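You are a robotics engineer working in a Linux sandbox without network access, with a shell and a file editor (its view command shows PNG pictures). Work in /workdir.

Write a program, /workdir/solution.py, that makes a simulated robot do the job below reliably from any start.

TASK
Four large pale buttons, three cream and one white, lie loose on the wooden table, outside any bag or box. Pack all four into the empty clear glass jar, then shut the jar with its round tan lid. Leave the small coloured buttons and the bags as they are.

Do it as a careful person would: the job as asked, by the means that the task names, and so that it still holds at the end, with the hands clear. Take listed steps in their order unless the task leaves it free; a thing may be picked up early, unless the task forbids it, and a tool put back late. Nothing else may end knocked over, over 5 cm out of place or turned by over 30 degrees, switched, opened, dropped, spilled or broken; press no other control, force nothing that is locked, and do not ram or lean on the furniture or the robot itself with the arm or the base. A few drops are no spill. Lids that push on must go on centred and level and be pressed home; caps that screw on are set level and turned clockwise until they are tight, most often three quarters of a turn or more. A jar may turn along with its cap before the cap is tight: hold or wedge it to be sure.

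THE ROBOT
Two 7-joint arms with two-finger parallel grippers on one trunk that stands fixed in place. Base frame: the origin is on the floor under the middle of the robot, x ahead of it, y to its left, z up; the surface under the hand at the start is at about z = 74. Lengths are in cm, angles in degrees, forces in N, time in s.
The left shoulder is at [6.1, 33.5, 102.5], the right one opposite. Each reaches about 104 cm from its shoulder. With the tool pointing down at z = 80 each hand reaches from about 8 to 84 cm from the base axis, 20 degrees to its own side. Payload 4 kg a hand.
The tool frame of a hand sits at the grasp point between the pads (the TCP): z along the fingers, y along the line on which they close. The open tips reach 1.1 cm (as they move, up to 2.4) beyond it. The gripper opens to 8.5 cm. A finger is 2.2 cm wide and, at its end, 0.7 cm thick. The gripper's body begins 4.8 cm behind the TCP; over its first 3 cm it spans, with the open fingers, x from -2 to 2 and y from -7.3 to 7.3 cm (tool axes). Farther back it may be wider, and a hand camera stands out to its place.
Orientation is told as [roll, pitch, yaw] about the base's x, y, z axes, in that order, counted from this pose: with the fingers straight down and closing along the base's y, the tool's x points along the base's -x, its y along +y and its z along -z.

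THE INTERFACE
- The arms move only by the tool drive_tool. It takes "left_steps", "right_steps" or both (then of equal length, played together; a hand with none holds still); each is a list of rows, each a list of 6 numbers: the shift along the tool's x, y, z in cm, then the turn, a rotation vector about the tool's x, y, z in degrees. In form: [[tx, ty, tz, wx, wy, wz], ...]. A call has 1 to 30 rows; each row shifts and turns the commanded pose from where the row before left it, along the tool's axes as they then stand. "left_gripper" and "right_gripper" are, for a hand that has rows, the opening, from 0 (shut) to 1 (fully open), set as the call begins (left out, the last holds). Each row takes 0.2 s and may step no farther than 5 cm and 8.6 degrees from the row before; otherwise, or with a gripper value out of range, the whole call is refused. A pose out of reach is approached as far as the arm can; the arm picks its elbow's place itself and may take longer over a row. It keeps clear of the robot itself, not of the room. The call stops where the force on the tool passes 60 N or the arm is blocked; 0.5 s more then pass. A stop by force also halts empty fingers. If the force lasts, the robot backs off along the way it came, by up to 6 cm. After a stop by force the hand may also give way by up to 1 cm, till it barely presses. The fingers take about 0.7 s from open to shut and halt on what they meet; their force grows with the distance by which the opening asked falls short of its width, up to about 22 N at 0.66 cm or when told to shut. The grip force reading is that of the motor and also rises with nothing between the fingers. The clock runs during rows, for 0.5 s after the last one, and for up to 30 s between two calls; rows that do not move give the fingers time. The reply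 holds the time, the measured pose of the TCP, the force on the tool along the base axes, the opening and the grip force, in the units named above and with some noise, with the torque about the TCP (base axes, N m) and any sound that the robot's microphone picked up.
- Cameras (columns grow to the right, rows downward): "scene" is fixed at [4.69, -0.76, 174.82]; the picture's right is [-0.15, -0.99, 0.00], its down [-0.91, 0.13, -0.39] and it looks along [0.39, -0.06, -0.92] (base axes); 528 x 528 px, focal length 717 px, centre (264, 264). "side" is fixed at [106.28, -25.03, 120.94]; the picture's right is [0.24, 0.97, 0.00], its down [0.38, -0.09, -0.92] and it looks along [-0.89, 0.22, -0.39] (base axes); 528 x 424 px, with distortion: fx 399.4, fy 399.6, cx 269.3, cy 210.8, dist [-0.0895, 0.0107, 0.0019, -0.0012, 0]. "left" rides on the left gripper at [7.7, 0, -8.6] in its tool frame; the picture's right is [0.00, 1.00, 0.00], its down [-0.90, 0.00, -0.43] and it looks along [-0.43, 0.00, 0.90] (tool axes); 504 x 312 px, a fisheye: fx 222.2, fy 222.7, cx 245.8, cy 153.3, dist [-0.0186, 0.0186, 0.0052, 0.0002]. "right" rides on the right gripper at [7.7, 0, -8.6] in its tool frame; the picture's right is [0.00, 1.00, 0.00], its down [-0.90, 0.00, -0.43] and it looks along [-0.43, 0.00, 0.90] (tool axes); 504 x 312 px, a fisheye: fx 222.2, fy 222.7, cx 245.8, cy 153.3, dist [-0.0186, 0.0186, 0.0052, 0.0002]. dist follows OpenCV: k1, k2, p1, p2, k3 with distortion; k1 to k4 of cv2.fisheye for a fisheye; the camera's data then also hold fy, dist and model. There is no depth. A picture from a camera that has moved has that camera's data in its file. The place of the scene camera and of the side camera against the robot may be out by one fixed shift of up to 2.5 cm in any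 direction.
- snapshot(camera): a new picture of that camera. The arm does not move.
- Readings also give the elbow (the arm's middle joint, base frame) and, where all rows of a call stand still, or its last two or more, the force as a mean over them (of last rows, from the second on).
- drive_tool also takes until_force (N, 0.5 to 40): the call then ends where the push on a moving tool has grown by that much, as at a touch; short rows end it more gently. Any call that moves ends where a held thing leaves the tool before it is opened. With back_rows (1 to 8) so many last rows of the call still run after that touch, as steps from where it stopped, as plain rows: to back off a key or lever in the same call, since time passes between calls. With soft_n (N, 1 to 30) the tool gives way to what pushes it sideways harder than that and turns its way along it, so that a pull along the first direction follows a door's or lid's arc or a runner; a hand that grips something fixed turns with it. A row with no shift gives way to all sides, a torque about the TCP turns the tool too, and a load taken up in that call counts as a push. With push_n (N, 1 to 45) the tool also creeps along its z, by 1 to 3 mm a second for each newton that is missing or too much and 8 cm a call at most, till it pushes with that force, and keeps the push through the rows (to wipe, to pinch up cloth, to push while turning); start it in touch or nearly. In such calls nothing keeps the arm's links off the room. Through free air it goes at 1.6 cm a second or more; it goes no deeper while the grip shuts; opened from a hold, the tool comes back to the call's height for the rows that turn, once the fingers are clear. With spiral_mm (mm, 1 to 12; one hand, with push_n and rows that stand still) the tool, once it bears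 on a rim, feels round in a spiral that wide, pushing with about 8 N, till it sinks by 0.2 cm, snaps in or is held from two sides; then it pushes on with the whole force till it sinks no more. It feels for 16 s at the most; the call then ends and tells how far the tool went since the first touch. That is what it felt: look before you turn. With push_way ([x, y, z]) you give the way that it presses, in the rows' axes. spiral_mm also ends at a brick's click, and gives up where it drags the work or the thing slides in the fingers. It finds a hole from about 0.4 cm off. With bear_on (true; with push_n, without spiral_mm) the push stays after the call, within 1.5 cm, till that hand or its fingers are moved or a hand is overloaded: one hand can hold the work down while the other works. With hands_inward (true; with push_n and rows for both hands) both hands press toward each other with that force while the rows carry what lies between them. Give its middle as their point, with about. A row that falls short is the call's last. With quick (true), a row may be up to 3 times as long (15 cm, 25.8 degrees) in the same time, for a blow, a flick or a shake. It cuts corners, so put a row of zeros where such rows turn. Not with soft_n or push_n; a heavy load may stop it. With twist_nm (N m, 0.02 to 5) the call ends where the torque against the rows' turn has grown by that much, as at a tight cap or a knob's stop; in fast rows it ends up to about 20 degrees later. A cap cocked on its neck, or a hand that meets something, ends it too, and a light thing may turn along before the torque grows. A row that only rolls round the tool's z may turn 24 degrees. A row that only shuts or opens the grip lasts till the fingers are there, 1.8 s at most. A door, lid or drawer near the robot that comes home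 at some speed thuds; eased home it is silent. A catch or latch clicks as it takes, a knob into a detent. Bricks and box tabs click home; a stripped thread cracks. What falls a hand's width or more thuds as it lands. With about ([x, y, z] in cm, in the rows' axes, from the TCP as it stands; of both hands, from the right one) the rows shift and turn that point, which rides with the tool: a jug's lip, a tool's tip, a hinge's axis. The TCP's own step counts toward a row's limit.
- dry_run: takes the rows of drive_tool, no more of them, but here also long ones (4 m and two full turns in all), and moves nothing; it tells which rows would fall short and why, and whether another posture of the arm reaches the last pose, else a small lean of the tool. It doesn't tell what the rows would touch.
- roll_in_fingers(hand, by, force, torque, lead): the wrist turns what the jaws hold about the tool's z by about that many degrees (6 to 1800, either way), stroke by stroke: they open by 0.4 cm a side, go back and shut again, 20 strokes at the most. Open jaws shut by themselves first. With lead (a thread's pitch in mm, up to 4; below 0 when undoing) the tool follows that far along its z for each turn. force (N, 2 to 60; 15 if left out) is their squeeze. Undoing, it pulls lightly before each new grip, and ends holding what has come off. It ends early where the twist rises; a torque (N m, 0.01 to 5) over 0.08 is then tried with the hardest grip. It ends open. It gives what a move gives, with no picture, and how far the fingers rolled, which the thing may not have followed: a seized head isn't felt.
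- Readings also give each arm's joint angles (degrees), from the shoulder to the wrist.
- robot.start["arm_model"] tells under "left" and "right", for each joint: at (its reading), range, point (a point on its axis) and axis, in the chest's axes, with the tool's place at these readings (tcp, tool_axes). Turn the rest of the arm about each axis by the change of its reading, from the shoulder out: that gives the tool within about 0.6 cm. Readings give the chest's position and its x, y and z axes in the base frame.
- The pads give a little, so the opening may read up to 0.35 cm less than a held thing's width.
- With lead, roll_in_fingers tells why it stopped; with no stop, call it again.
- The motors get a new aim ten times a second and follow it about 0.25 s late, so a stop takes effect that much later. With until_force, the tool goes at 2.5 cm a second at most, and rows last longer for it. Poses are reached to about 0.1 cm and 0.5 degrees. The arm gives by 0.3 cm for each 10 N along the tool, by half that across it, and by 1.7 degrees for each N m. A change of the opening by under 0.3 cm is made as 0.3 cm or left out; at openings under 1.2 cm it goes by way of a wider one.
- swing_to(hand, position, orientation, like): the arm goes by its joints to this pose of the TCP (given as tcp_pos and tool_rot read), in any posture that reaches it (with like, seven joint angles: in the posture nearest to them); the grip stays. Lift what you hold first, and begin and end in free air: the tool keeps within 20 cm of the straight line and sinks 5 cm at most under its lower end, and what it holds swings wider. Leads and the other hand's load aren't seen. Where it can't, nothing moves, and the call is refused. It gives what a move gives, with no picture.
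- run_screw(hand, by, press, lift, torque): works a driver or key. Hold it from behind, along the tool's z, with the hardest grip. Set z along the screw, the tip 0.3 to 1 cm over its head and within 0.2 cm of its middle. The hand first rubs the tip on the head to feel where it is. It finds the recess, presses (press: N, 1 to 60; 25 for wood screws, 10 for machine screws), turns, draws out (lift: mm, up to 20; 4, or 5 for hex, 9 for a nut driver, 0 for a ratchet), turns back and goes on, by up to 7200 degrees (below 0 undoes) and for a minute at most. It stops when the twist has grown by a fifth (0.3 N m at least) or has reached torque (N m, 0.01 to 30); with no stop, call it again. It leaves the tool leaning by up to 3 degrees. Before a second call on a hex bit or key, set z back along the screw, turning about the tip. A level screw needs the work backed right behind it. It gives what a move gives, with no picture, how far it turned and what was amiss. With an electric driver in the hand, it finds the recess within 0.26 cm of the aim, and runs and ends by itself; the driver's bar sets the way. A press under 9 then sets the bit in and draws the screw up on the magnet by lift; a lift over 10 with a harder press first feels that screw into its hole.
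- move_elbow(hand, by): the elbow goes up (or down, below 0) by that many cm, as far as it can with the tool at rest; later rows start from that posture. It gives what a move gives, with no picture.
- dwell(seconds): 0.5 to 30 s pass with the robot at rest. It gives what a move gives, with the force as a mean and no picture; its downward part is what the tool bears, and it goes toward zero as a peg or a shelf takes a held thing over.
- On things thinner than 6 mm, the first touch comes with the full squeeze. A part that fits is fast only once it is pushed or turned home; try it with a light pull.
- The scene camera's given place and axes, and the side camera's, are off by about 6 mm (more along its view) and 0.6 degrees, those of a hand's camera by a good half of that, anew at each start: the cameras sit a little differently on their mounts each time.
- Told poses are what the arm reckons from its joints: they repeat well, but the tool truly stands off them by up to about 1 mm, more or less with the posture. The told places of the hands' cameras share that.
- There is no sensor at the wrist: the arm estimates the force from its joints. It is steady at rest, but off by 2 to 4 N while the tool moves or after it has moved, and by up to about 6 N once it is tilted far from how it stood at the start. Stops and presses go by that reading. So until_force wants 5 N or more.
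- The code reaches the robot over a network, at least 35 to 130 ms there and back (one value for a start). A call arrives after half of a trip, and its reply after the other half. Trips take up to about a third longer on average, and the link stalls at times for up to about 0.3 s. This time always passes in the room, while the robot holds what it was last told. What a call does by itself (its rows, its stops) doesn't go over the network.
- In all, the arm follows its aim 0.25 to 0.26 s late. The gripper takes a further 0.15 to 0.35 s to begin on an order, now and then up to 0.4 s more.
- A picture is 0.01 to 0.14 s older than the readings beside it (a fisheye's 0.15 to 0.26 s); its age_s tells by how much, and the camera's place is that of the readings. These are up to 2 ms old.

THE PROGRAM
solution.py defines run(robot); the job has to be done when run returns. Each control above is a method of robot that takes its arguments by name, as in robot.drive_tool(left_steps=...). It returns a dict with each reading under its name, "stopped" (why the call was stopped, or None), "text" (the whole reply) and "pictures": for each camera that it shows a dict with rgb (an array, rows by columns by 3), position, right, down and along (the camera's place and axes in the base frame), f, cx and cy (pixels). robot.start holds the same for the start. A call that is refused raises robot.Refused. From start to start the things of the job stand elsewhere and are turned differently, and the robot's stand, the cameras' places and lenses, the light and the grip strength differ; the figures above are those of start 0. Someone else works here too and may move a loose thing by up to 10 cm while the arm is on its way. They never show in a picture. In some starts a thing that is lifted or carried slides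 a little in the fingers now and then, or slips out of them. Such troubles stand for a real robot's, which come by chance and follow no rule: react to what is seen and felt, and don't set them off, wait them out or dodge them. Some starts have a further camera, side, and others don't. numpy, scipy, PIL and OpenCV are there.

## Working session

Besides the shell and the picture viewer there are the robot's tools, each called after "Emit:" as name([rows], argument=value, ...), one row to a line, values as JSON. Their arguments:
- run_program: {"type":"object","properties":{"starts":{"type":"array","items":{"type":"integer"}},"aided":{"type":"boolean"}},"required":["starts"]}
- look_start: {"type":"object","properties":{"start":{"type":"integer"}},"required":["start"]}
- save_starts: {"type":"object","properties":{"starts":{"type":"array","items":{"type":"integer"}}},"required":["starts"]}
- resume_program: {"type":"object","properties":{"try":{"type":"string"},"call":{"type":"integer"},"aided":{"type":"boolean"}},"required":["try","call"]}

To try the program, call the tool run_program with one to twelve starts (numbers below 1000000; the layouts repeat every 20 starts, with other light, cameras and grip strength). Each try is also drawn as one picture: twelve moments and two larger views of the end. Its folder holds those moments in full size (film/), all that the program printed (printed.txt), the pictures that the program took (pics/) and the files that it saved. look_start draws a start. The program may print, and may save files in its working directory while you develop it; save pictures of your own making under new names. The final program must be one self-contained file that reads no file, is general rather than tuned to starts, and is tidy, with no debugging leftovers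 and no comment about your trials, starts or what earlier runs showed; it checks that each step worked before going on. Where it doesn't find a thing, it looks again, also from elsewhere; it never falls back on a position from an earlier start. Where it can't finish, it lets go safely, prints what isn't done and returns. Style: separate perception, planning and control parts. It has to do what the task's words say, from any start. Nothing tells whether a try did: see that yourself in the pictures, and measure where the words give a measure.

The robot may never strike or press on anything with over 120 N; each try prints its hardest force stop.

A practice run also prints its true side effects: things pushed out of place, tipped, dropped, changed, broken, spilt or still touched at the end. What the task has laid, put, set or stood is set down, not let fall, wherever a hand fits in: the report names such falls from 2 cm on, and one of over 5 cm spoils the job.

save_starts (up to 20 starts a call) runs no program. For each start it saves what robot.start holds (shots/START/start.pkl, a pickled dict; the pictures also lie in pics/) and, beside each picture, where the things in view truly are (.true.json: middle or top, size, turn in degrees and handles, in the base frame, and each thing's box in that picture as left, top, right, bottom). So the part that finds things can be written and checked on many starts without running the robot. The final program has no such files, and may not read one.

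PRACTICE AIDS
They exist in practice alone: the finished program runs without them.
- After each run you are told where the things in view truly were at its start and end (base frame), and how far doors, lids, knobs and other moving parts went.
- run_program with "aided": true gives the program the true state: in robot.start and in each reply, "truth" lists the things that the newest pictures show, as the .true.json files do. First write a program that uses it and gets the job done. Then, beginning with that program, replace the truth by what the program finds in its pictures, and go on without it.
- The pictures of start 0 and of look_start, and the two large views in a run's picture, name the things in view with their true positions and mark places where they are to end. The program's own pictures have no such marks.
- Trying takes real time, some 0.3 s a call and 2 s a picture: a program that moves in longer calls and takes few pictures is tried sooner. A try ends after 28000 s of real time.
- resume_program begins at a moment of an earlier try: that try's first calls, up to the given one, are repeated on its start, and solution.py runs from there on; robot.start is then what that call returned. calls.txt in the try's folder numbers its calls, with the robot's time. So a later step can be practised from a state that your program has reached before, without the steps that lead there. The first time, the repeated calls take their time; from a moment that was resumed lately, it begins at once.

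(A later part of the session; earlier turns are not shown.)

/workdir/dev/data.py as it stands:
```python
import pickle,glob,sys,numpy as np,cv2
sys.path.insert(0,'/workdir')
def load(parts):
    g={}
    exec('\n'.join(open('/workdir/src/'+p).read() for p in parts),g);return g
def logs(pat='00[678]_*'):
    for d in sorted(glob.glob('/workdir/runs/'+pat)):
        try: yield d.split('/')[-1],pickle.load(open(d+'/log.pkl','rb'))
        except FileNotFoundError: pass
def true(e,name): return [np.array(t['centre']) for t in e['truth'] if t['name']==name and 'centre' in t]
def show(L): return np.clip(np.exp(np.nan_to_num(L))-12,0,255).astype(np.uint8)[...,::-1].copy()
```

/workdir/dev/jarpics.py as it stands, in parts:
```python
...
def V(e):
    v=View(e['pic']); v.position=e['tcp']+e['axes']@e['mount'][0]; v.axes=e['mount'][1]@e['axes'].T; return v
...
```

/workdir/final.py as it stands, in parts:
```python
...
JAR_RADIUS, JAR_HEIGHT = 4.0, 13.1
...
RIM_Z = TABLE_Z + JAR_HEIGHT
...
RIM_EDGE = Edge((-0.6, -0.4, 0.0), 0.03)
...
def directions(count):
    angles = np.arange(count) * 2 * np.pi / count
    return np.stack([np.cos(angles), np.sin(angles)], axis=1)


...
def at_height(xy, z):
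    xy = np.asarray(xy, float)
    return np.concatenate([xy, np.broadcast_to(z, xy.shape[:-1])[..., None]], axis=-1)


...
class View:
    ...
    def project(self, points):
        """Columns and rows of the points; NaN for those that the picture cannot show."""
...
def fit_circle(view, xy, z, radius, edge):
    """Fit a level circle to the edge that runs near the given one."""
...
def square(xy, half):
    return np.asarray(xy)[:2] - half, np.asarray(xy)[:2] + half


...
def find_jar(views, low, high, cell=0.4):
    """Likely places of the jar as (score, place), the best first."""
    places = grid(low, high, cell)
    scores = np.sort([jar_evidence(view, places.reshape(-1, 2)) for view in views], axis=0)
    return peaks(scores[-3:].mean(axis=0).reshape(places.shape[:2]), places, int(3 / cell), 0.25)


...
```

```bash
cd /workdir; cat src/p5_plan.py src/p6_arm.py
```

```text
# ------------------------------------------------------------------ planning

Pose = namedtuple('Pose', 'position yaw lean')  # lean: the tool's turn about the line on which the fingers close
Choice = namedtuple('Choice', 'cost pose')
Cylinder = namedtuple('Cylinder', 'xy radius top')

HOVER_Z = RIM_Z + 5.6  # the hand and what it holds pass over the jar
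SURVEY_Z = TABLE_Z + 34.0
PINCH_OPENING = 3.4
RELEASE_OPENING = 2.6
RELEASE_DEPTH = 3.6  # of the fingertips under the rim; any deeper, the knuckles would meet it
UPTURNED_DEPTH = 0.55  # how much deeper the fingers go to reach the flange of an upturned lid
OVERLOOKED = np.array([6.0, 0.0, 5.6])  # where, in the tool's axes, the hand camera sees a rim best
BLOCKED = 100.0
LEANS = (0, -4, 4, -8, 8, -12, 12, -16, 16, -20, 20, -24, 24, -28, 28, -32, 32)
SURVEYS = (((30, 15, 25), (45, 15, 25), (60, 15, 25)),  # x, distance to the arm's side, yaw from the bearing
           ((32, 38, 100), (50, 38, 100), (67, 36, 100), (68, 17, 100)),
           ((24, 8, 170), (42, 8, 170), (60, 8, 170), (62, 30, 170), (36, 30, 170)))


def tool_axes(yaw, lean=0.0, roll=0.0):
    return Rotation.from_euler('xyz', [roll, lean, yaw], degrees=True).as_matrix() * [-1, 1, -1]


def turn_between(axes, other):
    """The rotation vector, in the first axes, that turns them into the others."""
    return Rotation.from_matrix(axes.T @ other).as_rotvec(degrees=True)


def turned(axes, turn):
    return axes @ Rotation.from_rotvec(turn, degrees=True).as_matrix()


def at_z(pose, z):
    return pose._replace(position=at_height(pose.position[:2], z))


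def raised(pose, by):
    return at_z(pose, pose.position[2] + by)


def pose_with(tool_point, place, yaw, lean):
    """The pose that brings a point given in the tool's axes to this place."""
    return Pose(place - tool_axes(yaw, lean) @ tool_point, yaw, lean)


def overlook(xy, z, yaw, lean):
    """The pose from which the hand camera looks down on this place."""
    pose = pose_with(OVERLOOKED, at_height(xy, z), yaw, lean)
    return at_z(pose, max(pose.position[2], HOVER_Z))


class Reach:
    """What one arm can reach: a shell round its shoulder for the wrist, and the yaws of its last joint."""

    def __init__(self, start, side):
        model = start['arm_model'][side]
        joints = np.array(model['point'])
        upper, fore = np.linalg.norm(joints[3] - joints[1]), np.linalg.norm(joints[5] - joints[3])
        self.sign = 1 if side == 'left' else -1
        self.shoulder = np.array(start['chest position']) + joints[1] @ np.array(start['chest axes'])
        self.hand = np.linalg.norm(model['tcp'] - joints[5])
        self.longest, self.shortest = np.sqrt(
            upper ** 2 + fore ** 2 + 2 * upper * fore * np.cos(np.radians(model['range'][3])))

    def margin(self, pose):
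        span = np.linalg.norm(pose.position - self.hand * tool_axes(pose.yaw, pose.lean)[:, 2] - self.shoulder)
        return min(span - self.shortest, self.longest - span)

    def yaw(self, xy, turn):
        """The yaw that is turned outward by so much from the arm's bearing to this place."""
        return np.degrees(np.arctan2(xy[1] - self.shoulder[1], xy[0] - self.shoulder[0])) + self.sign * turn

    def viewpoint(self, xy, turn):
        """A pose high over this place, or as near to it as the arm gets."""
        pose = Pose(at_height(xy, SURVEY_Z), self.yaw(xy, turn), 0.0)
        away = at_height(pose.position[:2] - self.shoulder[:2], 0.0)
        poses = (pose._replace(position=pose.position - share * away) for share in np.arange(0, 0.6, 0.02))
        return next((nearer for nearer in poses if self.margin(nearer) > 2.0), pose)

    def survey(self, level):
        return [self.viewpoint((x, self.sign * y), turn) for x, y, turn in SURVEYS[level]]

    def park(self):
        return Pose(np.array([44.0, self.sign * 50.0, SURVEY_Z]), self.sign * 45.0, 0.0)

    def choose(self, xy, leans, build, cost, liked_yaw=None):
        """The cheapest way of working at a place. build(yaw, lean) gives the poses, the working one first."""
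        liked_yaw = self.yaw(xy, 50) if liked_yaw is None else liked_yaw
        best = Choice(np.inf, None)
        for lean in leans:
            for yaw in self.yaw(xy, np.arange(20, 281, 10)):
                price = 0.3 * abs(lean) + abs(yaw - liked_yaw) / 100
                if price < best.cost:
                    poses = build(yaw, lean)
                    margin = min(self.margin(pose) for pose in poses + [at_z(poses[0], HOVER_Z)])
                    price += (0.3 * max(0.0, 3 - margin) + cost(poses[0])) if margin > 0.8 else np.inf
                    if price < best.cost:
                        best = Choice(price, poses[0])
        return best


def finger_points(opening):
    half, tip = opening / 2, tip_reach(opening)
    return lattice([-1.1, 0, 1.1], [-half - 0.8, -half, half, half + 0.8], tip - np.array([0, 1, 2, 3.3]))


def body_points(opening):
    """Points on the links, knuckles, housing and camera of a hand, in the tool's axes."""
    half, tip = opening / 2, tip_reach(opening)
    links, knuckle = half + np.array([0, 1.5, 3.1]), min(7.4, 6.2 + half / 4)
    return np.vstack([
        lattice([-1.5, 0, 1.5], np.r_[links, -links], tip - np.array([3.9, 5.0])),
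        lattice([-2, 0, 2], np.linspace(-knuckle, knuckle, 11), [-5, -7, -9.5]),
        *(at_height(3.9 * directions(18), z) for z in (-9.8, -12, -14)),
        lattice([-5.7, -4.5, -3.2], [-2, 0, 2], [-8.1, -10, -12.2]),
        lattice([5, 6.8, 8.5, 10.2], [-1.4, 1.4], [-8.3, -10, -12.5])])


def crowding(pose, opening, cylinders, wood):
    """What it costs to bring the hand straight down to this pose; BLOCKED if it would meet a known thing."""
    axes = tool_axes(pose.yaw, pose.lean)
    fingers, body = (pose.position + part(opening) @ axes.T for part in (finger_points, body_points))
    points = np.vstack([fingers, body])
    gap = min((np.maximum(np.linalg.norm(points[:, :2] - thing.xy, axis=1) - thing.radius,
                          points[:, 2] - thing.top).min() for thing in cylinders), default=np.inf)
    if gap < 0.35:
        return BLOCKED
    return 2.5 * max(0.0, 1.5 - gap) + 6 * wood.clutter(fingers) + 3 * wood.clutter(body)


def hidden(top, pose, cylinders):
    """Whether a low thing lies between this button and the camera of a hand that comes down on it."""
    before = top[:2] + 1.8 * tool_axes(pose.yaw)[:2, 0]
    return any(top[2] + 1 < thing.top < RIM_Z and distance(before, thing.xy) < thing.radius for thing in cylinders)


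def sameness(pose, failed):
    """What it costs to close the fingers along nearly the same line as in tries that failed."""
    return sum(3 * np.cos(np.radians(pose.yaw - yaw)) ** 8 for yaw in failed)


def pinch_pose(top, yaw, lean):
    """The pose at which the fingertips stand on either side of the button that has its top here."""
    axes = tool_axes(yaw, lean)
    downhill = -np.sign(lean) * axes[:, 0]
    inset = min(1.1, 0.08 / abs(np.tan(np.radians(lean)))) if lean else 0.0
    corner = at_height(top[:2] + inset * downhill[:2], top[2] - BUTTON_HEIGHT)
    return Pose(corner - 1.1 * downhill - tip_reach(PINCH_OPENING) * axes[:, 2], yaw, lean)


def plan_pinch(reach, top, cylinders, wood, failed=(), leans=LEANS):
    def cost(pose):
        return crowding(pose, PINCH_OPENING, cylinders, wood) + sameness(pose, failed) + 5 * hidden(top, pose, cylinders)

    return reach.choose(top, leans, lambda yaw, lean: [pinch_pose(top, yaw, lean)], cost)


def release_pose(jar, yaw, lean):
    return pose_with(np.array([0, 0, tip_reach(RELEASE_OPENING)]), at_height(jar, RIM_Z - RELEASE_DEPTH), yaw, lean)


def plan_at_jar(reach, jar, liked_yaw=None, leans=LEANS[:9]):
    """A pose in the jar's mouth whose yaw and lean also allow the look into the jar."""
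    return reach.choose(jar, leans, lambda yaw, lean: [release_pose(jar, yaw, lean), overlook(jar, RIM_Z, yaw, lean)],
                        lambda pose: 0.0, liked_yaw)


def jar_grip_pose(jar, yaw, lean):
    return Pose(at_height(jar, RIM_Z - 1.5), yaw, lean)


def roomier_place(jar, crowded, cylinders, wood):
    """A place on bare table, a little way from the jar's present one, that leaves more room at the crowded one."""
    def price(xy):
        room = min((distance(xy, thing.xy) - thing.radius - JAR_RADIUS for thing in cylinders), default=1.0)
        return 5 * max(0.0, 0.5 - room) + 10 * wood.clutter(xy + JAR_RADIUS * directions(12)) - distance(xy, crowded)

    return min(jar + 3.5 * directions(16), key=price)


def plan_jar_slide(reach, jar, goal):
    """A grip across the jar, with the fingers closing along the way that it is to slide."""
    way = (goal - jar) / distance(goal, jar)
    return reach.choose(jar, LEANS[:3], lambda yaw, lean: [jar_grip_pose(xy, yaw, lean) for xy in (jar, goal)],
                        lambda pose: 5 * abs(tool_axes(pose.yaw)[:2, 0] @ way))


def lid_grip_pose(top, yaw, lean):
    """The pose at which the open fingers span the lid's flange and end at its lower edge."""
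    return pose_with(np.array([0, 0, 0.05]), top, yaw, lean)


def plan_lid_grip(reach, top, cylinders, wood, failed=(), leans=LEANS[:9]):
    return reach.choose(top[:2], leans, lambda yaw, lean: [lid_grip_pose(top, yaw, lean)],
                        lambda pose: crowding(pose, FULL_OPENING, cylinders, wood) + sameness(pose, failed))


def press_pose(top, yaw, lean):
    """The pose at which the lowest part of the shut fingertips touches this point."""
    return pose_with(np.array([-1.1 * np.sign(round(lean)), 0, tip_reach(0.0)]), top, yaw, lean)


def handover_place(jar):
    """Where the hands meet to pass the lid: between the arms, and not over the jar."""
    return np.array([54.0 if jar[0] < 46 else 38.0, -8.0, RIM_Z + 11.0])


def facing_inward(sign, pose):
    """The axes of a tool that is tipped from this pose, pointing down, to pointing at the other arm."""
    return Rotation.from_euler('x', -90 * sign, degrees=True).as_matrix() @ tool_axes(pose.yaw, pose.lean)


def free_place(reaches, near, cylinders, wood):
    """A place on bare table, clear of the other things, that both arms reach with ease."""
    def price(xy):
        pose = Pose(at_height(xy, LID_Z), 0.0, 0.0)
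        margin = min(reach.margin(at_z(pose, z)) for reach in reaches for z in (LID_Z, HOVER_Z))
        room = min(distance(xy, thing.xy) - thing.radius - (thing.top - TABLE_Z) / 2 for thing in cylinders)
        clutter = wood.clutter(np.vstack([xy + radius * directions(12) for radius in (2, 5, 8)]))
        return 5 * max(0.0, 4 - margin) + 5 * max(0.0, 8 - room) + 100 * clutter + distance(xy, near) / 10

    return min(grid((26, -24), (66, 24), 2.0).reshape(-1, 2), key=price)


# ------------------------------------------------------------------- control

STILL = [0.0] * 6
FREE_STEP, CARRY_STEP = 4.0, 1.5  # per row: a loaded hand goes gently
BUTTON_WIDTHS, LID_WIDTHS = (0.15, 2.45), (7.4, 8.25)  # what the opening reads when the thing is held
USUAL_POSTURE = np.array([-62.0, 40.0, -65.0, 75.0, 35.0, 85.0, 130.0])  # elbow up and out, wrist unwound


class Unfinished(Exception):
    """The job cannot be carried on."""


class Arm:
    """Moves one arm to poses in the base frame, and looks through its camera."""

    def __init__(self, robot, side):
        self.robot, self.side = robot, side
        self.reach = Reach(robot.start, side)
        self.yaw, self.lean, self.grip_lean, self.widths = 0.0, 0.0, 0.0, None
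        self.parked, self.snapped, self.let_slip = False, False, False
        self.read(robot.start)
        self.aim, self.aim_axes = self.position, self.axes
        self.camera = HandCamera(robot.start['pictures'][side], self.position, self.axes)

    def read(self, reply):
        roll, lean, yaw = reply[self.side + '_tool_rot']
        self.axes = tool_axes(yaw, lean, roll)
        if self.upright:
            self.yaw, self.lean = self.yaw + (yaw - self.yaw + 180) % 360 - 180, lean
        self.position = np.array(reply[self.side + '_tcp_pos'], float)
        self.opening = reply[self.side + '_opening']
        self.joints = np.array(reply[self.side + '_joint angles'], float)
        if self.holding and ('left the tool' in (reply['stopped'] or '') or self.opening < self.widths[0]):
            self.widths, self.let_slip = None, True
        self.snapped |= any('heard' in line and 'snap' in line for line in reply.get('text', '').splitlines())

    @property
    def pose(self):
        return Pose(self.position.copy(), self.yaw, self.lean)

    @property
    def upright(self):
        return self.axes[2, 2] < -0.7

    @property
    def holding(self):
        return self.widths is not None

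    def picture(self):
        return self.robot.snapshot(camera=self.side)['pictures'][self.side]

    def look(self):
        return self.camera.view(self.picture(), self.position, self.axes)

    def sweep(self, poses, opening=FULL_OPENING):
        """The views from these poses. The first ones with open fingers also calibrate the camera."""
        shots = []
        for pose in poses:
            self.travel(pose, None if self.holding else opening)
            shots.append((self.picture(), self.position, self.axes))
        if not self.camera.calibrated and self.opening > FULL_OPENING - 0.1:
            self.camera.calibrate([shot[0] for shot in shots], self.opening)
        return [self.camera.view(*shot) for shot in shots]

    def drive(self, rows, opening=None, **options):
        """Play rows and keep track of the pose that the arm is aiming at. Returns why it stopped early, or None."""
        options[self.side + '_steps'] = rows
        if opening is not None:
            options[self.side + '_gripper'] = opening / FULL_OPENING
        reply = self.robot.drive_tool(**options)
        self.read(reply)
        self.parked = False
        for row in rows:
            self.aim = self.aim + self.aim_axes @ row[:3]
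            self.aim_axes = turned(self.aim_axes, row[3:])
        miss, twist = self.position - self.aim, turn_between(self.aim_axes, self.axes)
        lost = reply['stopped'] or 'push_n' in options or np.linalg.norm(miss) > 0.35 or np.linalg.norm(twist) > 1.5
        share = 1.0 if lost else 0.4
        self.aim, self.aim_axes = self.aim + share * miss, turned(self.aim_axes, share * twist)
        return reply['stopped']

    def rows_to(self, goal, step, angle, axes_at):
        """Rows along a straight line, while the tool turns by this angle; axes_at(share) tells how."""
        count = int(np.ceil(max(np.linalg.norm(goal - self.aim) / step, angle / 7.0, 1)))
        axes = [self.aim_axes] + [axes_at(share) for share in np.arange(1, count + 1) / count]
        return [np.r_[(goal - self.aim) @ before / count, turn_between(before, after)].tolist()
                for before, after in zip(axes, axes[1:])] + [STILL]

    def glide(self, position, axes, step=2.0, **options):
        """Go straight to any place and attitude of the tool. False if the arm was stopped or fell short."""
        for _ in range(3):
            turn = turn_between(self.aim_axes, axes)
            rows = self.rows_to(position, step, np.linalg.norm(turn), lambda share: turned(self.aim_axes, share * turn))
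            if self.drive(rows[:24], **options):
                return False
            if np.linalg.norm(self.position - position) < 0.3 and np.linalg.norm(turn_between(self.axes, axes)) < 2:
                return True
        return False

    def move(self, pose, step=FREE_STEP, opening=None, **options):
        """Go straight to a pose, turning through every yaw between. False if the arm was stopped or fell short."""
        for _ in range(6):
            yaw, lean = pose.yaw - self.yaw, pose.lean - self.lean
            rows = self.rows_to(pose.position, step, np.hypot(yaw, lean),
                                lambda share: tool_axes(self.yaw + share * yaw, self.lean + share * lean))
            if self.drive(rows[:24], opening, **options):
                return False
            if len(rows) <= 24 and np.linalg.norm(self.position - pose.position) < 0.3 and abs(self.yaw - pose.yaw) < 2:
                return True
        return False

    def rise(self, z=HOVER_Z):
        return self.position[2] > z - 0.5 or self.move(at_z(self.pose, z), step=3.0)

    def travel(self, pose, opening=None):
        """Go to a pose above the things on the table: up first, then across, then down."""
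        self.let_slip = False
        z = max(self.position[2], pose.position[2])
        above = (at_z(pose, height) for height in np.arange(z, pose.position[2] + 3, -3.0))
        across = next((high for high in above if self.reach.margin(high) > 2.0), pose)
        step = CARRY_STEP if self.holding else FREE_STEP
        return (self.rise(max(z - 6, HOVER_Z)) and self.move(across, step, opening)
                and (across is pose or self.move(pose, min(step, 2.5))))

    def settle(self, pose, **options):
        """Go to a pose, and take out what is left of the error across the table."""
        self.move(pose, step=0.5, **options)
        for _ in range(3):
            error = at_height(pose.position[:2] - self.position[:2], 0.0)
            if np.linalg.norm(error) < 0.05 or self.drive([np.r_[error @ self.aim_axes, 0, 0, 0].tolist(), STILL]):
                return

    def feel_down(self, z, step=0.25):
        """Go straight down as far as z. True if the hand met something on the way."""
        depth = self.aim[2] - z
        count = int(np.clip(np.ceil(depth / step), 1, 30))
        return bool(self.drive([np.r_[-self.aim_axes[2] * depth / count, 0, 0, 0].tolist()] * count, until_force=6))

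    def clear_surface(self, gap):
        """Lift the fingertips by just this much from what they touch."""
        z = self.position[2] + gap
        self.move(at_z(self.pose, z))
        for _ in range(3):
            if abs(z - self.position[2]) > 0.04:
                self.drive([np.r_[self.aim_axes[2] * (z - self.position[2]) / 2, 0, 0, 0].tolist(), STILL])

    def grip(self, opening):
        self.widths = None
        self.drive([STILL], opening)

    def take(self, widths):
        """Shut the fingers. True if they halt on something of such a width; else they open as they were."""
        opening = self.opening
        self.grip(0.0)
        if widths[0] < self.opening < widths[1]:
            self.widths, self.grip_lean, self.snapped = widths, round(self.lean), False
        else:
            self.grip(min(opening + 0.05, FULL_OPENING))
        return self.holding

    def set_down(self, pose, opening):
        """Lower the held thing until it rests, then let go."""
        self.travel(at_z(pose, HOVER_Z))
        if self.move(raised(pose, 2.0), step=0.6, until_force=10):
            self.feel_down(pose.position[2] - 1.0)
        self.grip(opening)
        self.rise()

    def park(self):
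        """Leave the table to the other arm, in the posture for which the yaws are planned."""
        if self.parked:
            return
        pose = self.reach.park()
        self.rise(SURVEY_Z - 6)
        arrived = self.move(pose, opening=FULL_OPENING)
        if not arrived or self.joints[1] < 0 or abs(self.joints[2] - USUAL_POSTURE[2]) > 60:
            try:
                self.read(self.robot.swing_to(hand=self.side, position=pose.position.tolist(),
                                              orientation=[0.0, 0.0, pose.yaw], like=USUAL_POSTURE.tolist()))
                self.yaw = pose.yaw + (self.yaw - pose.yaw + 180) % 360 - 180
                self.aim, self.aim_axes = self.position, self.axes
            except self.robot.Refused:
                pass
        self.parked = True
```

```bash
cd /workdir; cat src/p7_job.py
```

```text
class Thing:
    """A loose thing: where the middle of its top was last seen, and how the tries to take it went."""

    def __init__(self, xy, z):
        self.top = at_height(xy[:2], z)
        self.failed_yaws, self.misses, self.jar_checked, self.flat = [], 0, False, True

    @property
    def xy(self):
        return self.top[:2]

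    def seen_at(self, top):
        """Note a new sighting. True if it is so far from the last that the way to take it must be planned anew."""
        moved = distance(top, self.top) > 1.0 or abs(top[2] - self.top[2]) > 0.3
        self.top = top
        return moved


def least_doubted(sightings, refuted):
    """Sightings as places, the best first; those where a closer look found nothing count for less."""
    def worth(sighting):
        return sighting[0] * 0.3 ** sum(distance(sighting[1], place) < 2.0 for place in refuted)

    return [xy for _, xy in sorted(sightings, key=worth, reverse=True)]


class Table:
    """What is known of the things on the table, and the looks that keep it up to date."""

    def __init__(self, arms):
        self.arms = arms
        self.wood = WoodMap()
        self.jar, self.lid, self.buttons, self.less_likely = None, None, [], []
        self.surveyed = False
        self.no_jar, self.no_lid, self.no_button = [], [], []
        self.marks, self.lookalikes = [], []  # pale spots and discs that the first survey passed over
        self.picks, self.packed, self.maybe_packed = 0, 0, 0

    def make_room(self, arm):
        for other in self.arms:
            if other is not arm:
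                other.park()

    def hover(self, arm, pose, opening, thing):
        """The view from above the pose at which this thing is to be taken; None if the arm does not get there."""
        self.make_room(arm)
        if arm.travel(at_z(pose, HOVER_Z), opening):
            return arm.look()
        thing.failed_yaws.append(pose.yaw)
        return None

    def loose_cylinders(self, but=None):
        """The loose things, except for this one and for what it lies on."""
        floor = TABLE_Z if but is None or but is self.lid else but.top[2] - BUTTON_HEIGHT
        loose = [(self.lid, LID_RADIUS - 0.2)] + [(button, BUTTON_RADIUS) for button in self.buttons]
        return [Cylinder(thing.xy, radius, thing.top[2]) for thing, radius in loose
                if thing not in (None, but) and (floor < TABLE_Z + 1 or thing.top[2] > floor + 0.7)]

    def cylinders(self, but=None):
        return self.loose_cylinders(but) + ([] if self.jar is None else [Cylinder(self.jar, JAR_RADIUS, RIM_Z)])

    def outside_jar(self, xy):
        return self.jar is None or distance(xy, self.jar) > JAR_RADIUS

    def survey(self, level):
        """Look the table over with both empty hands, and note whatever is not known yet."""
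        views = []
        for arm in sorted(self.arms, key=lambda arm: arm.parked):
            self.make_room(arm)
            views += arm.sweep(arm.reach.survey(level % len(SURVEYS)))
        if self.jar is None:
            self.note_jar(views, *WORKSPACE)
        if self.lid is None:
            self.note_lid(views)
        self.note_buttons(views)
        self.wood.add(views, [] if self.surveyed else self.loose_cylinders())
        self.surveyed = True

    def note_jar(self, views, low, high):
        self.jar = next(iter(least_doubted(find_jar(views, low, high), self.no_jar)), None)

    def note_lid(self, views):
        sightings = [(score, at_height(xy, LID_Z)) for score, xy in find_lid(views, *WORKSPACE)]
        if self.jar is not None:
            sightings += [(score, at_height(xy, SHUT_Z)) for score, xy in find_lid(views, *square(self.jar, 9), SHUT_Z)]
        self.lid = next((Thing(top, top[2]) for top in least_doubted(sightings, self.no_lid)), None)

    def note_buttons(self, views):
        discs = [(score, circle.centre) for view in views for score, circle in find_buttons(view, *WORKSPACE)]
        specks = [(0.4 * contrast, xy) for view in views for contrast, xy in pale_specks(view, *WORKSPACE)
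                  if self.is_new(xy)]
        places = least_doubted(merge_sightings(discs + specks, 0.3), self.no_button)
        buttons = [Thing(xy, TABLE_Z + BUTTON_HEIGHT) for xy in places if self.could_be_button(xy)]
        missing = BUTTON_COUNT - self.packed
        self.buttons, self.less_likely = buttons[:missing], buttons[missing:missing + 3]
        if not self.surveyed:
            chosen = [button.xy for button in self.buttons]
            self.lookalikes = [xy for _, xy in discs if not near_any(xy, chosen, 2.0)]
            self.marks = [xy for view in views for _, xy in pale_specks(view, *WORKSPACE, 0.13)
                          if not near_any(xy, chosen, 3.0)]

    def is_new(self, xy):
        """Whether something pale at this place has come there since the first survey."""
        return self.wood.was_bare(xy) and not near_any(xy, self.marks, 1.5)

    def could_be_button(self, xy):
        """Once every button has been in hand, what has lain in its place from the first is something else."""
        return self.outside_jar(xy) and not (self.picks >= BUTTON_COUNT and near_any(xy, self.lookalikes, 1.4))

    def give_up(self, button):
        """Forget a sighting that came to nothing, and take up the next likeliest in its stead."""
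        self.buttons.remove(button)
        self.no_button.append(button.xy)
        self.buttons, self.less_likely = self.buttons + self.less_likely[:1], self.less_likely[1:]

    def visit_jar(self, arm, leans=LEANS[:9]):
        """The view into the jar from above, after a search if it has gone; None if this arm cannot get it."""
        last_seen, searches = self.jar, 0
        for _ in range(10):
            if self.jar is None:
                poses = [arm.reach.viewpoint(last_seen + offset, 25 + 60 * (searches % 3))
                         for offset in ((-2, -8), (12, 0), (-2, 8))]
                self.note_jar(arm.sweep(poses, arm.opening), *(square(last_seen, 20) if searches < 2 else WORKSPACE))
                searches += 1
                continue
            pose = plan_at_jar(arm.reach, self.jar, arm.yaw, leans).pose
            if pose is None:
                return None
            if not arm.travel(overlook(self.jar, RIM_Z, pose.yaw, pose.lean)) and arm.let_slip:
                return None
            view = arm.look()
            rim = fit_rim(view, self.jar)
            if rim is None:
                self.no_jar.append(self.jar)
            elif distance(rim, self.jar) < 1.0:
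                self.jar = rim
                return view
            self.jar = rim
        raise Unfinished('the jar was not found')

    def check_jar(self):
        """Make sure of the jar's place, with the arm that gets there most easily."""
        arm = min(self.arms, key=lambda arm: plan_at_jar(arm.reach, self.jar).cost + arm.parked)
        self.make_room(arm)
        self.visit_jar(arm)

    def slide_jar(self, thing):
        """Slide the jar a little way from a thing that lies too close to it for the hand."""
        self.check_jar()
        goal = roomier_place(self.jar, thing.xy, self.loose_cylinders(thing), self.wood)
        (_, pose), arm = min(((plan_jar_slide(arm.reach, self.jar, goal), arm) for arm in self.arms),
                             key=lambda option: option[0].cost + option[1].parked)
        if pose is None:
            return
        self.make_room(arm)
        arm.travel(at_z(pose, HOVER_Z), FULL_OPENING)
        arm.settle(raised(pose, 3.6))
        if not arm.feel_down(pose.position[2]) and arm.take(LID_WIDTHS):
            arm.move(arm.pose._replace(position=at_height(goal, arm.position[2])), step=0.25, until_force=15)
            self.jar = arm.position[:2]
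        arm.grip(FULL_OPENING)
        self.check_jar()

    def jar_in_doubt(self, view, thing):
        """Whether the jar, near enough to have been put in the hand's way, does not show at its place."""
        if thing.jar_checked or distance(thing.xy, self.jar) > 22 or jar_shows(view, self.jar):
            return False
        thing.jar_checked = True
        return True

    def spot_button(self, view, button, reach):
        """The top of the button, if it is within reach of where it was last seen. Notes whether it lies flat."""
        def could_be(xy, within):
            others = [other.xy for other in self.buttons if other is not button]
            return distance(xy, button.xy) < within and self.could_be_button(xy) and not near_any(xy, others, 1.2)

        z = button.top[2] - BUTTON_HEIGHT / 2
        discs = [(score - 0.03 * distance(circle.centre, button.xy), circle)
                 for score, circle in find_buttons(view, *square(button.xy, reach + 2), z)
                 if score > 0.15 and could_be(circle.centre, reach)]
        button.flat = bool(discs)
        if not discs:
            return next((at_height(xy, button.top[2]) for _, xy in pale_specks(view, *square(button.xy, 5))
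                         if could_be(xy, 2.5) and self.is_new(xy)), None)
        middle = button_middle(view, max(discs, key=lambda disc: disc[0])[1], z)
        if self.lid is not None and middle[2] > BUTTON_Z + 0.5 and distance(middle, self.lid.xy) < LID_RADIUS:
            middle = view.on_level(middle, self.lid.top[2] + BUTTON_HEIGHT / 2)
        return middle + [0, 0, BUTTON_HEIGHT / 2]

    def free_place(self, near):
        return free_place([arm.reach for arm in self.arms], near, self.cylinders(), self.wood)


class Packer:
    """Puts the buttons into the jar."""

    def __init__(self, table):
        self.table = table

    def run(self):
        table, searches = self.table, 0
        for _ in range(60):
            if table.packed >= BUTTON_COUNT or not table.buttons and searches > len(SURVEYS):
                break
            if not table.buttons:
                table.survey(searches)
                searches += 1
            elif self.next_step():
                searches = 0
        if table.packed + table.maybe_packed < BUTTON_COUNT:
            raise Unfinished(f'only {table.packed} of the {BUTTON_COUNT} buttons are in the jar, and it is left open')
        if table.packed < BUTTON_COUNT:
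            print('A button that slipped over the jar is nowhere on the table; it is taken to lie among the others.')

    def plan(self):
        """The easiest button to take next, the arm for it, and the choice of how to pinch it."""
        table, options = self.table, []
        for arm in table.arms:
            extra = 0.7 * arm.parked + min(20.0, plan_at_jar(arm.reach, table.jar).cost)
            for button in table.buttons:
                choice = plan_pinch(arm.reach, button.top, table.cylinders(button), table.wood, button.failed_yaws)
                options.append((choice.cost + extra + distance(button.xy, arm.reach.shoulder) / 40, button, arm, choice))
        return min(options, key=lambda option: option[0])[1:]

    def next_step(self):
        """Look at a button from above and do what its place calls for. True if it was picked up."""
        table = self.table
        button, arm, (cost, pose) = self.plan()
        if pose is None or button.misses >= 2 or len(button.failed_yaws) >= 6:
            table.give_up(button)
            return False
        view = table.hover(arm, pose, PINCH_OPENING, button)
        if view is None:
            return False
        if table.jar_in_doubt(view, button):
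            table.check_jar()
            return False
        if not self.confirm(view, button, 13.0, pose):
            return False
        beside_jar = distance(button.xy, table.jar) < 7.5
        if cost >= BLOCKED or beside_jar and len(button.failed_yaws) >= 2:
            button.failed_yaws.append(pose.yaw)
            if beside_jar:
                table.slide_jar(button)
            return False
        if not self.pick(arm, button, pose):
            return False
        table.buttons.remove(button)
        table.picks += 1
        table.maybe_packed = min(table.maybe_packed, BUTTON_COUNT - table.packed - 1)
        self.deliver(arm)
        return True

    def confirm(self, view, button, reach, pose):
        """Note the button's place in this view. False if it is not there, or not where the pose was planned for."""
        top = self.table.spot_button(view, button, reach)
        if top is None:
            button.misses += 1
            button.failed_yaws.append(pose.yaw)
        return top is not None and not button.seen_at(top)

    def pick(self, arm, button, pose):
        """Take a button by its edge, after a last look from close by. True if it is in the fingers."""
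        if arm.move(raised(pinch_pose(button.top, pose.yaw, pose.lean), 3.0), step=0.6, until_force=10):
            if not self.confirm(arm.look(), button, 1.5, pose):
                return False
            if self.pinch(arm, button, pinch_pose(button.top, pose.yaw, pose.lean)):
                return True
            button.misses += not button.flat
        button.failed_yaws.append(pose.yaw)
        return False

    @staticmethod
    def pinch(arm, button, pose):
        """Feel for the ground beside the button, and close the fingers just clear of it, so as to gather no film."""
        leeway = (0.22 if button.top[2] < TABLE_Z + 0.6 else 0.5) + 0.06 * len(button.failed_yaws)
        arm.move(raised(pose, 1.2), step=0.6, until_force=10)
        if not arm.feel_down(pose.position[2] - 1.0) or arm.position[2] > pose.position[2] + leeway:
            return False
        arm.clear_surface(0.15)
        if arm.take(BUTTON_WIDTHS) and button.flat and arm.opening < 1.6 * BUTTON_RADIUS:
            arm.grip(PINCH_OPENING)  # the button has tipped up, so something may be caught with it
        return arm.holding

    def deliver(self, arm):
        """Bring the held button into the jar, or within reach of the other arm."""
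        table = self.table
        for _ in range(4):
            view = table.visit_jar(arm) if arm.rise() else None
            if view is None or not arm.holding:
                break
            pose = release_pose(table.jar, arm.yaw, arm.lean)
            if arm.move(at_z(pose, HOVER_Z - 1.5), step=CARRY_STEP):
                arm.move(pose, step=0.5, until_force=6)
            if arm.holding and arm.position[2] < pose.position[2] + 1.2 and jar_shows(arm.look(), table.jar):
                arm.grip(RELEASE_OPENING)
                self.count_in(arm, released=True)
                return
            if not arm.holding:
                break
        if arm.holding:
            self.set_down(arm)
            return
        print('A button slipped out of the fingers.')
        if distance(arm.position, table.jar) < 12:
            self.count_in(arm, released=False)

    def count_in(self, arm, released):
        """Look into the jar to see whether the button has arrived there."""
        table, aimed_at = self.table, self.table.jar
        table.maybe_packed += 1
        view = table.visit_jar(arm)
        if view is not None:
            arrived = released and distance(table.jar, aimed_at) < 1.5 and pale_area(view, table.jar) > 1.5
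            gain = min(table.maybe_packed, max(int(arrived), buttons_in_jar(view, table.jar) - table.packed))
            table.packed, table.maybe_packed = table.packed + gain, table.maybe_packed - gain

    def set_down(self, arm):
        table = self.table
        button = Thing(table.free_place(arm.position), TABLE_Z + BUTTON_HEIGHT)
        pose = plan_pinch(arm.reach, button.top, table.cylinders(), table.wood, leans=(arm.grip_lean,)).pose
        arm.set_down(pose or pinch_pose(button.top, arm.reach.yaw(button.xy, 50), 0), PINCH_OPENING)
        table.buttons.append(button)


class Closer:
    """Puts the lid on the jar and presses it home."""

    NUDGES = np.vstack([np.zeros((2, 2)), 0.16 * directions(6)[[0, 3, 1, 4, 2, 5]]])

    def __init__(self, table):
        self.table, self.shut = table, False

    def run(self):
        table, searches = self.table, 0
        for _ in range(30):
            if table.lid is None and searches > len(SURVEYS):
                raise Unfinished('the buttons are in the jar, but the lid was not found')
            if table.lid is None:
                table.survey(searches)
                searches += 1
            elif self.next_step():
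                searches = 0
            if self.shut:
                return
        raise Unfinished('the buttons are in the jar, but the lid could not be pressed home')

    def plan(self):
        """The arm and the choice of grip for the lid: one that also gets it onto the jar, if there is any."""
        table, lid, options = self.table, self.table.lid, []
        cylinders = table.cylinders(lid) if lid.top[2] < RIM_Z else []
        for arm in table.arms:
            for lean in LEANS[:9]:
                choice = plan_lid_grip(arm.reach, lid.top, cylinders, table.wood, lid.failed_yaws, (lean,))
                onward = min(30.0, plan_at_jar(arm.reach, table.jar, None, (lean,)).cost)
                options.append((choice.cost + onward + 0.7 * arm.parked, arm, choice))
        return min(options, key=lambda option: option[0])[1:]

    def next_step(self):
        """Look at the lid from above and do what its place calls for. True if it was picked up."""
        table, lid = self.table, self.table.lid
        arm, (cost, pose) = self.plan()
        if pose is None or lid.misses >= 2:
            table.no_lid.append(lid.xy)
            table.lid = None
            return False
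        view = table.hover(arm, pose, FULL_OPENING, lid)
        if view is None or self.confirm(view, 12.0, pose) is None:
            return False
        if lid.top[2] > RIM_Z:
            self.shut = self.press(arm)
            if self.shut:
                return False
            arm.travel(at_z(pose, HOVER_Z), FULL_OPENING)
        elif table.jar_in_doubt(view, lid):
            table.check_jar()
            return False
        elif cost >= BLOCKED:
            table.slide_jar(lid)
            return False
        taken = self.pick(arm, pose)
        if taken is not None:
            self.deliver(self.turn_over(arm) if taken.upturned else arm)
        return taken is not None

    def confirm(self, view, reach, pose):
        """The lid's pose in this view. None if it is not there, or not where the hand's pose was planned for."""
        lid = self.table.lid
        seen = spot_lid(view, lid.xy, reach, lid.top[2])
        if seen is None:
            lid.misses += 1
            lid.failed_yaws.append(pose.yaw)
        return None if seen is None or lid.seen_at(at_height(seen.top[:2], lid.top[2])) else seen

    def pick(self, arm, pose):
        """Take the lid by its flange, after a last look from close by. Returns how it lay, or None."""
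        lid = self.table.lid
        if arm.move(raised(lid_grip_pose(lid.top, pose.yaw, pose.lean), 3.0), step=0.6, until_force=10):
            seen = self.confirm(arm.look(), 1.5, pose)
            if seen is None:
                return None
            top = seen.top if abs(seen.top[2] - lid.top[2]) > 0.4 else lid.top
            grip = raised(lid_grip_pose(top, pose.yaw, pose.lean), -UPTURNED_DEPTH * seen.upturned)
            arm.settle(raised(grip, 2.4))
            arm.feel_down(grip.position[2], step=0.3)
            if arm.position[2] < grip.position[2] + 0.5 and arm.take(LID_WIDTHS):
                return seen
        lid.failed_yaws.append(pose.yaw)
        return None

    def turn_over(self, giver):
        """Pass an upturned lid to the other hand, which takes it from its top. Returns the arm that had it last."""
        taker = next(arm for arm in self.table.arms if arm is not giver)
        place, way = handover_place(self.table.jar), np.array([0.0, giver.reach.sign, 0.0])
        offered = Pose(place + (LID_HEIGHT - UPTURNED_DEPTH) * way, 30.0 * giver.reach.sign, giver.grip_lean)
        waiting = Pose(place - 12.0 * way, 120.0 * taker.reach.sign, 0.0)
        passed = (giver.travel(offered) and giver.glide(offered.position, facing_inward(giver.reach.sign, offered))
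                  and taker.travel(waiting, FULL_OPENING)
                  and taker.glide(waiting.position, facing_inward(taker.reach.sign, waiting))
                  and self.take_over(taker, place))
        if passed:
            giver.grip(FULL_OPENING)
        for arm, pose in ((giver, offered._replace(position=place + 12.0 * way)), (taker, waiting)):
            if not arm.upright:
                arm.glide(pose.position, arm.axes, step=1.0)
                arm.glide(pose.position, tool_axes(pose.yaw, pose.lean))
        holder = taker if passed else giver
        self.table.make_room(holder)
        return holder

    @staticmethod
    def take_over(arm, place):
        """Close the fingers on the flange of the lid that the other hand holds out with its top at this place."""
        if not arm.glide(place - 3.0 * arm.axes[:, 2], arm.axes, step=0.6, until_force=10):
            return False
        down = tool_axes(0.0)
        lid = fit_offered_lid(arm.camera.view(arm.picture(), np.zeros(3), down), 3.0)
        top = arm.position + arm.axes @ (lid.top @ down)
        axes = turned(arm.axes, np.degrees(np.cross(lid.axis @ down, [0, 0, 1])))
        taken = (lid.support > 0.5 and arm.glide(top - 2.0 * axes[:, 2], axes, step=0.4)
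                 and arm.glide(top - 0.05 * axes[:, 2], axes, step=0.3, until_force=6) and arm.take(LID_WIDTHS))
        arm.grip_lean = 0
        return taken

    def deliver(self, arm):
        """Set the held lid into the jar's mouth, or else back on the table."""
        table = self.table
        for nudge in self.NUDGES:
            view = table.visit_jar(arm, (arm.grip_lean,)) if arm.holding and arm.rise() else None
            if view is None or not arm.holding:
                break
            if self.seat(arm, view, table.jar + nudge):
                arm.grip(FULL_OPENING)
                table.lid = Thing(table.jar, SHUT_Z)
                return
        if arm.holding:
            self.set_down(arm)
            return
        print('The lid slipped out of the fingers.')
        arm.robot.dwell(seconds=2)
        table.lid = Thing(arm.position, LID_Z if table.outside_jar(arm.position) else SHUT_Z)

    @staticmethod
    def seat(arm, view, xy):
        """Lower the lid, level, onto the mouth. True if its plug went in."""
        held = fit_held_lid(view, arm.position, arm.axes)
        if held.support < 0.5:
            held = held._replace(top=arm.position, axis=np.array([0, 0, 1.0]))
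        tilt = np.degrees(np.arcsin(np.cross([0, 0, 1], held.axis) @ arm.axes[:, 1]))
        if abs(tilt) > 3.5:
            arm.grip_lean = arm.lean - tilt
        pose = pose_with((held.top - arm.position) @ arm.axes, at_height(xy, SHUT_Z), arm.yaw, arm.grip_lean)
        if not arm.move(raised(pose, 2.6), step=CARRY_STEP):
            return False
        arm.settle(raised(pose, 1.6), until_force=8)
        if not arm.holding or not arm.feel_down(pose.position[2] - 0.7, step=0.15) or not arm.holding:
            return False
        rest = fit_held_lid(arm.look(), arm.position, arm.axes)
        if rest.support < 0.5:
            return arm.position[2] < pose.position[2] + 0.6
        return rest.top[2] < SHUT_Z + 0.4 and rest.axis[2] > np.cos(np.radians(5))

    def set_down(self, arm):
        table = self.table
        table.lid = None
        lid = Thing(table.free_place(arm.position), LID_Z)
        pose = plan_lid_grip(arm.reach, lid.top, table.cylinders(), table.wood, leans=(arm.grip_lean,)).pose
        arm.set_down(pose or lid_grip_pose(lid.top, arm.reach.yaw(lid.xy, 50), 0), FULL_OPENING)
        table.lid = lid

    def press(self, arm):
        """Press on the lid's middle with shut fingers. True if it has snapped in, or stays down at its depth."""
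        pose = press_pose(self.table.lid.top, arm.yaw, arm.lean)
        arm.grip(0.0)
        if not self.lid_is_down(arm, pose, 0.45):
            return False
        for force in (15, 25, 35, 45):
            arm.drive([STILL] * 5, push_n=force, push_way=(-arm.axes[2]).tolist())
            if force >= 25 and any(hand.snapped for hand in self.table.arms):
                return True
        arm.move(raised(arm.pose, -1.7), step=0.1)  # the arm's give turns this into a little over 50 N
        return self.lid_is_down(arm, pose, 0.2) or arm.snapped

    @staticmethod
    def lid_is_down(arm, pose, leeway):
        arm.move(raised(pose, 1.6), step=1.5)
        return arm.feel_down(pose.position[2] - 0.8, step=0.2) and arm.position[2] < pose.position[2] + leeway


def find_things(table):
    """Survey the table until the jar is found, and make sure of it from above."""
    for level in range(len(SURVEYS)):
        table.survey(level)
        if table.jar is not None:
            table.check_jar()
            return
    raise Unfinished('the jar was not found')


def run(robot):
    arms = [Arm(robot, side) for side in ('left', 'right')]
    table = Table(arms)
    packer, closer = Packer(table), Closer(table)
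    try:
        for arm in arms:
            arm.park()
        find_things(table)
        packer.run()
        closer.run()
        print('The buttons are in the jar and its lid is pressed home.')
    except (Unfinished, robot.Refused) as trouble:
        print(f'Not done: {trouble}.')
        for arm in arms:
            if arm.holding:
                (closer if arm.opening > LID_WIDTHS[0] else packer).set_down(arm)
    for arm in arms:
        arm.park()
```

```bash
cd /workdir; cat dev/t27.py; cat dev/jarpics.py; cat viewlog.py; ls runs/021_start32 | head; head -c 2500 runs/021_start32/trace.txt
```

```text
import sys; sys.path.insert(0,'/workdir/dev')
from jarpics import *
S=[]
for name,log,k,xy,res in calls('0[12]*','fit_rim'):
    e=log[k]; j=true(e,'glass storage jar')
    if not j: continue
    S.append((name,k,{q:e[q] for q in ('pic','tcp','axes','mount')},xy,j[0][:2]))
pickle.dump(S,open('/workdir/v/rims.pkl','wb'))
R=[]
for name,k,e,xy,j in S:
    v=V(e); f=find_jar([v],*square(xy,3.5),cell=0.1)[:1]
    if not f: R.append((name,k,distance(xy,j),0,0,0,9)); continue
    rim=fit_circle(v,f[0][1],RIM_Z,JAR_RADIUS,RIM_EDGE)
    R.append((name,k,distance(xy,j),f[0][0],rim.support,rim.radius-4,distance(rim.centre,j)))
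A=np.array([r[2:] for r in R]); near=A[:,0]<2.5
print(len(A),near.sum()); print(np.percentile(A[near],[0,1,5,50,95,100],axis=0).round(2))
for r in R:
    if r[2]>2.5 or r[3]<0.55 or r[4]<0.65 or abs(r[5])>0.1 or r[6]>0.3: print(r[0],r[1],np.round(r[2:],2))
import sys; sys.path.insert(0,'/workdir/dev')
from data import *
from mont import mont
import re
g=load(['p0_head.py','p1_view.py','p2_circle.py','p3_lid.py','p4_find.py']); globals().update(g)
def V(e):
    v=View(e['pic']); v.position=e['tcp']+e['axes']@e['mount'][0]; v.axes=e['mount'][1]@e['axes'].T; return v
def calls(pat,fn):
    for name,log in logs(pat):
        L=open('/workdir/runs/'+name+'/trace.txt').read().split('\n')
        for i,l in enumerate(L):
            m=re.match(r' *> %s view(\d+) \[(.*?)\]'%fn,l)
            if m: yield name,log,int(m.group(1)),np.array(m.group(2).split(),float),L[i+1].split()[-1]
if __name__=='__main__':
    ims=[]
    for name,log,k,xy,res in calls(sys.argv[1],'buttons_in_jar'):
        v=V(log[k]); im=show(Plan(v,*square(xy,4.5),74.7,0.05).colours)
        n=sum(distance(c,xy)<4 for c in true(log[k],'large button'))
        cv2.putText(im,'%s %d:%s/%d'%(name[9:],k,res,n),(2,14),0,0.5,(0,255,0),1); ims.append(im)
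    mont(ims,8,'/workdir/v/m.png')
import pickle,sys,cv2,numpy as np
sys.path.insert(0,'/workdir')
from mont import mont
log=pickle.load(open(sys.argv[1]+'/log.pkl','rb'))
if len(sys.argv)==2: print([(k,e['tag'],e['cam'][0]) for k,e in enumerate(log)]);sys.exit()
ims=[]
for k in map(int,sys.argv[2].split(',')):
    e=log[k];im=cv2.resize(e['pic']['rgb'][:,:,::-1],(504,312)).copy();cv2.putText(im,f"{k} {e['tag']}",(5,20),0,0.6,(0,255,0),2);ims.append(im)
mont(ims,3,'/workdir/v/m.png')
calls.txt
film
film.png
log.pkl
pics
printed.txt
solution.py
trace.txt
#1 drive l t3 [44.0, 50.01, 107.9] [0.2, 0.1, 45.0] F[1.2, -1.5, -1.8] op8.51 j7 167  
#2 swing l t8 [44.05, 50.02, 107.96] [0.0, 0.2, 44.9] F[1.4, -0.7, -2.4] op8.51 j7 133  
#3 drive r t11 [44.02, -50.03, 107.96] [0.1, -0.1, -45.1] F[-2.6, 0.2, 0.9] op8.51 j7 -176  
#4 swing r t27 [44.01, -49.99, 108.0] [0.1, 0.0, -45.1] F[-0.5, 0.5, 1.6] op8.51 j7 133  
> Table.survey  0
  #5 drive l t30 [29.96, 14.93, 107.89] [0.1, -0.2, -12.8] F[1.3, -0.6, 1.1] op8.51 j7 146  
  pic 0 l[64.7, -12.0, 74.2] g[41.7, -11.6, 80.6] l[44.4, -32.8, 74.2] l[48.7, -1.7, 74.2] l[36.9, 34.5, 74.2] l[45.0, -23.0, 75.0]
  #7 drive l t31 [45.07, 14.99, 107.95] [0.4, 0.1, -0.4] F[0.3, 0.8, -1.1] op8.51 j7 132  
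  pic 1 l[64.7, -12.0, 74.2] g[41.7, -11.6, 80.6] l[44.4, -32.8, 74.2] l[48.7, -1.7, 74.2] l[36.9, 34.5, 74.2] l[45.0, -23.0, 75.0]
  #9 drive l t33 [60.04, 14.96, 108.0] [-0.2, -0.1, 5.9] F[1.5, 0.3, -1.3] op8.51 j7 138  
  pic 2 l[64.7, -12.0, 74.2] g[41.7, -11.6, 80.6] l[44.4, -32.8, 74.2] l[48.7, -1.7, 74.2] l[36.9, 34.5, 74.2]
  #11 drive l t36 [43.9, 49.96, 108.03] [-0.2, -0.2, 45.0] F[1.3, -1.5, -2.7] op8.51 j7 142  
  #12 drive r t39 [29.83, -15.04, 107.98] [0.0, 0.2, 12.9] F[-0.9, -1.1, -0.2] op8.51 j7 146  
  pic 3 l[64.7, -12.0, 74.2] g[41.7, -11.6, 80.6] l[44.4, -32.8, 74.2] l[48.7, -1.7, 74.2] l[36.9, 34.5, 74.2] l[45.0, -23.0, 75.0] l[35.9, 71.3, 75.3] l[36.3, 71.1, 75.0] l[36.6, 70.6, 74.6] l[33.6, 70.6, 75.0] l[33.5, 70.4, 74.6] l[30.1, 69.6, 74.6] l[36.4, 73.9, 75.3]
  #14 drive r t41 [45.02, -14.99, 107.95] [0.1, 0.0, 0.7] F[-2.2, 0.2, -0.9] op8.51 j7 132  
  pic 4 l[64.7, -12.0, 74.2] g[41.7, -11.6, 80.6] l[44.4, -32.8, 74.2] l[48.7, -1.7, 74.2] l[36.9, 34.5, 74.2] l[45.0, -23.0, 75.0] l[35.9, 71.3, 75.3] l[36.3, 71.1, 75.0] l[36.6, 70.6, 74.6] l[33.6, 70.6, 75.0] l[33.5, 70.4, 74.6] l[30.1, 69.6, 74.6] l[36.4, 73.9, 75.3]
  #16 drive r t42 [59.95, -14.98, 107.98] [-0.3, 0.1, -6.0] F[-2.3, -0.8, 0.2] op8.51 j7 138  
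  pic 5 l[64.7, -12.0, 74.2] g[41.7, -11.6, 80.6] l[44.4, -32.8, 74.2] l[48.7, -1.7, 74.2] l[36.9, 34.5, 74.2] l[45.0, -23.0, 75.0] l[35.9, 71.3, 75.3] l[36.3, 71.1, 75.0] l[36.6, 70.6, 74.6]
< Table.survey None
= jar [ 41.2 -12. ] lid Thing[ 44.5  -23.25  76.  ] buttons (Thing[48.18 -2.36 74.4 ], Thing[ 44.36 -32.99  74.4 ], Thing[ 64.25 -12.52  74.4 ], Thing[36.96 34.26 74.4 ]) packed 0+0
> Table.visit_jar  right
  #18 drive r t51 [47.12, -12.92, 108.07] [0.2, -0.1, -8.4] F[-1.2, -0.6, -0.5] op8.51 j7 123  
  #19 drive r t53 [47.14, -12.85, 92.
```

```bash
cd /workdir; cat > dev/t28.py <<'E'
import sys; sys.path.insert(0,'/workdir/dev')
from jarpics import *
log=pickle.load(open('/workdir/runs/021_start32/log.pkl','rb'))
e=log[6]; v=V(e); j=true(e,'glass storage jar')[0]
print(j, e['mount'][0], v.position)
f=find_jar([v],*square(np.array([41.2,-12.]),3.5),cell=0.1); print(f[:3])
rim=fit_circle(v,f[0][1],RIM_Z,JAR_RADIUS,RIM_EDGE); print(rim)
rim2=fit_circle(v,j[:2],RIM_Z,JAR_RADIUS,RIM_EDGE); print(rim2)
im=cv2.resize(e['pic']['rgb'][:,:,::-1],None,fx=2.5,fy=2.5,interpolation=cv2.INTER_CUBIC)
for c,r,col in ((j[:2],4,(0,255,0)),(rim.centre,rim.radius,(0,0,255))):
    for p in v.project(at_height(c+r*directions(36),RIM_Z)): cv2.circle(im,tuple(int(x) for x in (p+0.5)*2.5-0.5),1,col,-1)
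cv2.imwrite('/workdir/v/m.png',im)
E
python3 dev/t28.py
```

```text
[ 41.7 -11.6  80.6] [ 7.58 -0.07 -8.59] [ 39.62496117 -11.85471701 101.23970332]
[(0.4055386781692505, array([ 41.5, -12.2])), (0.25030046701431274, array([ 43.2, -10.2]))]
Circle(centre=array([ 41.53845033, -11.96861127]), radius=np.float64(3.8001292589884317), support=0.9444444444444444)
Circle(centre=array([ 41.54200691, -11.95212886]), radius=np.float64(3.8065811863449444), support=0.9444444444444444)
```

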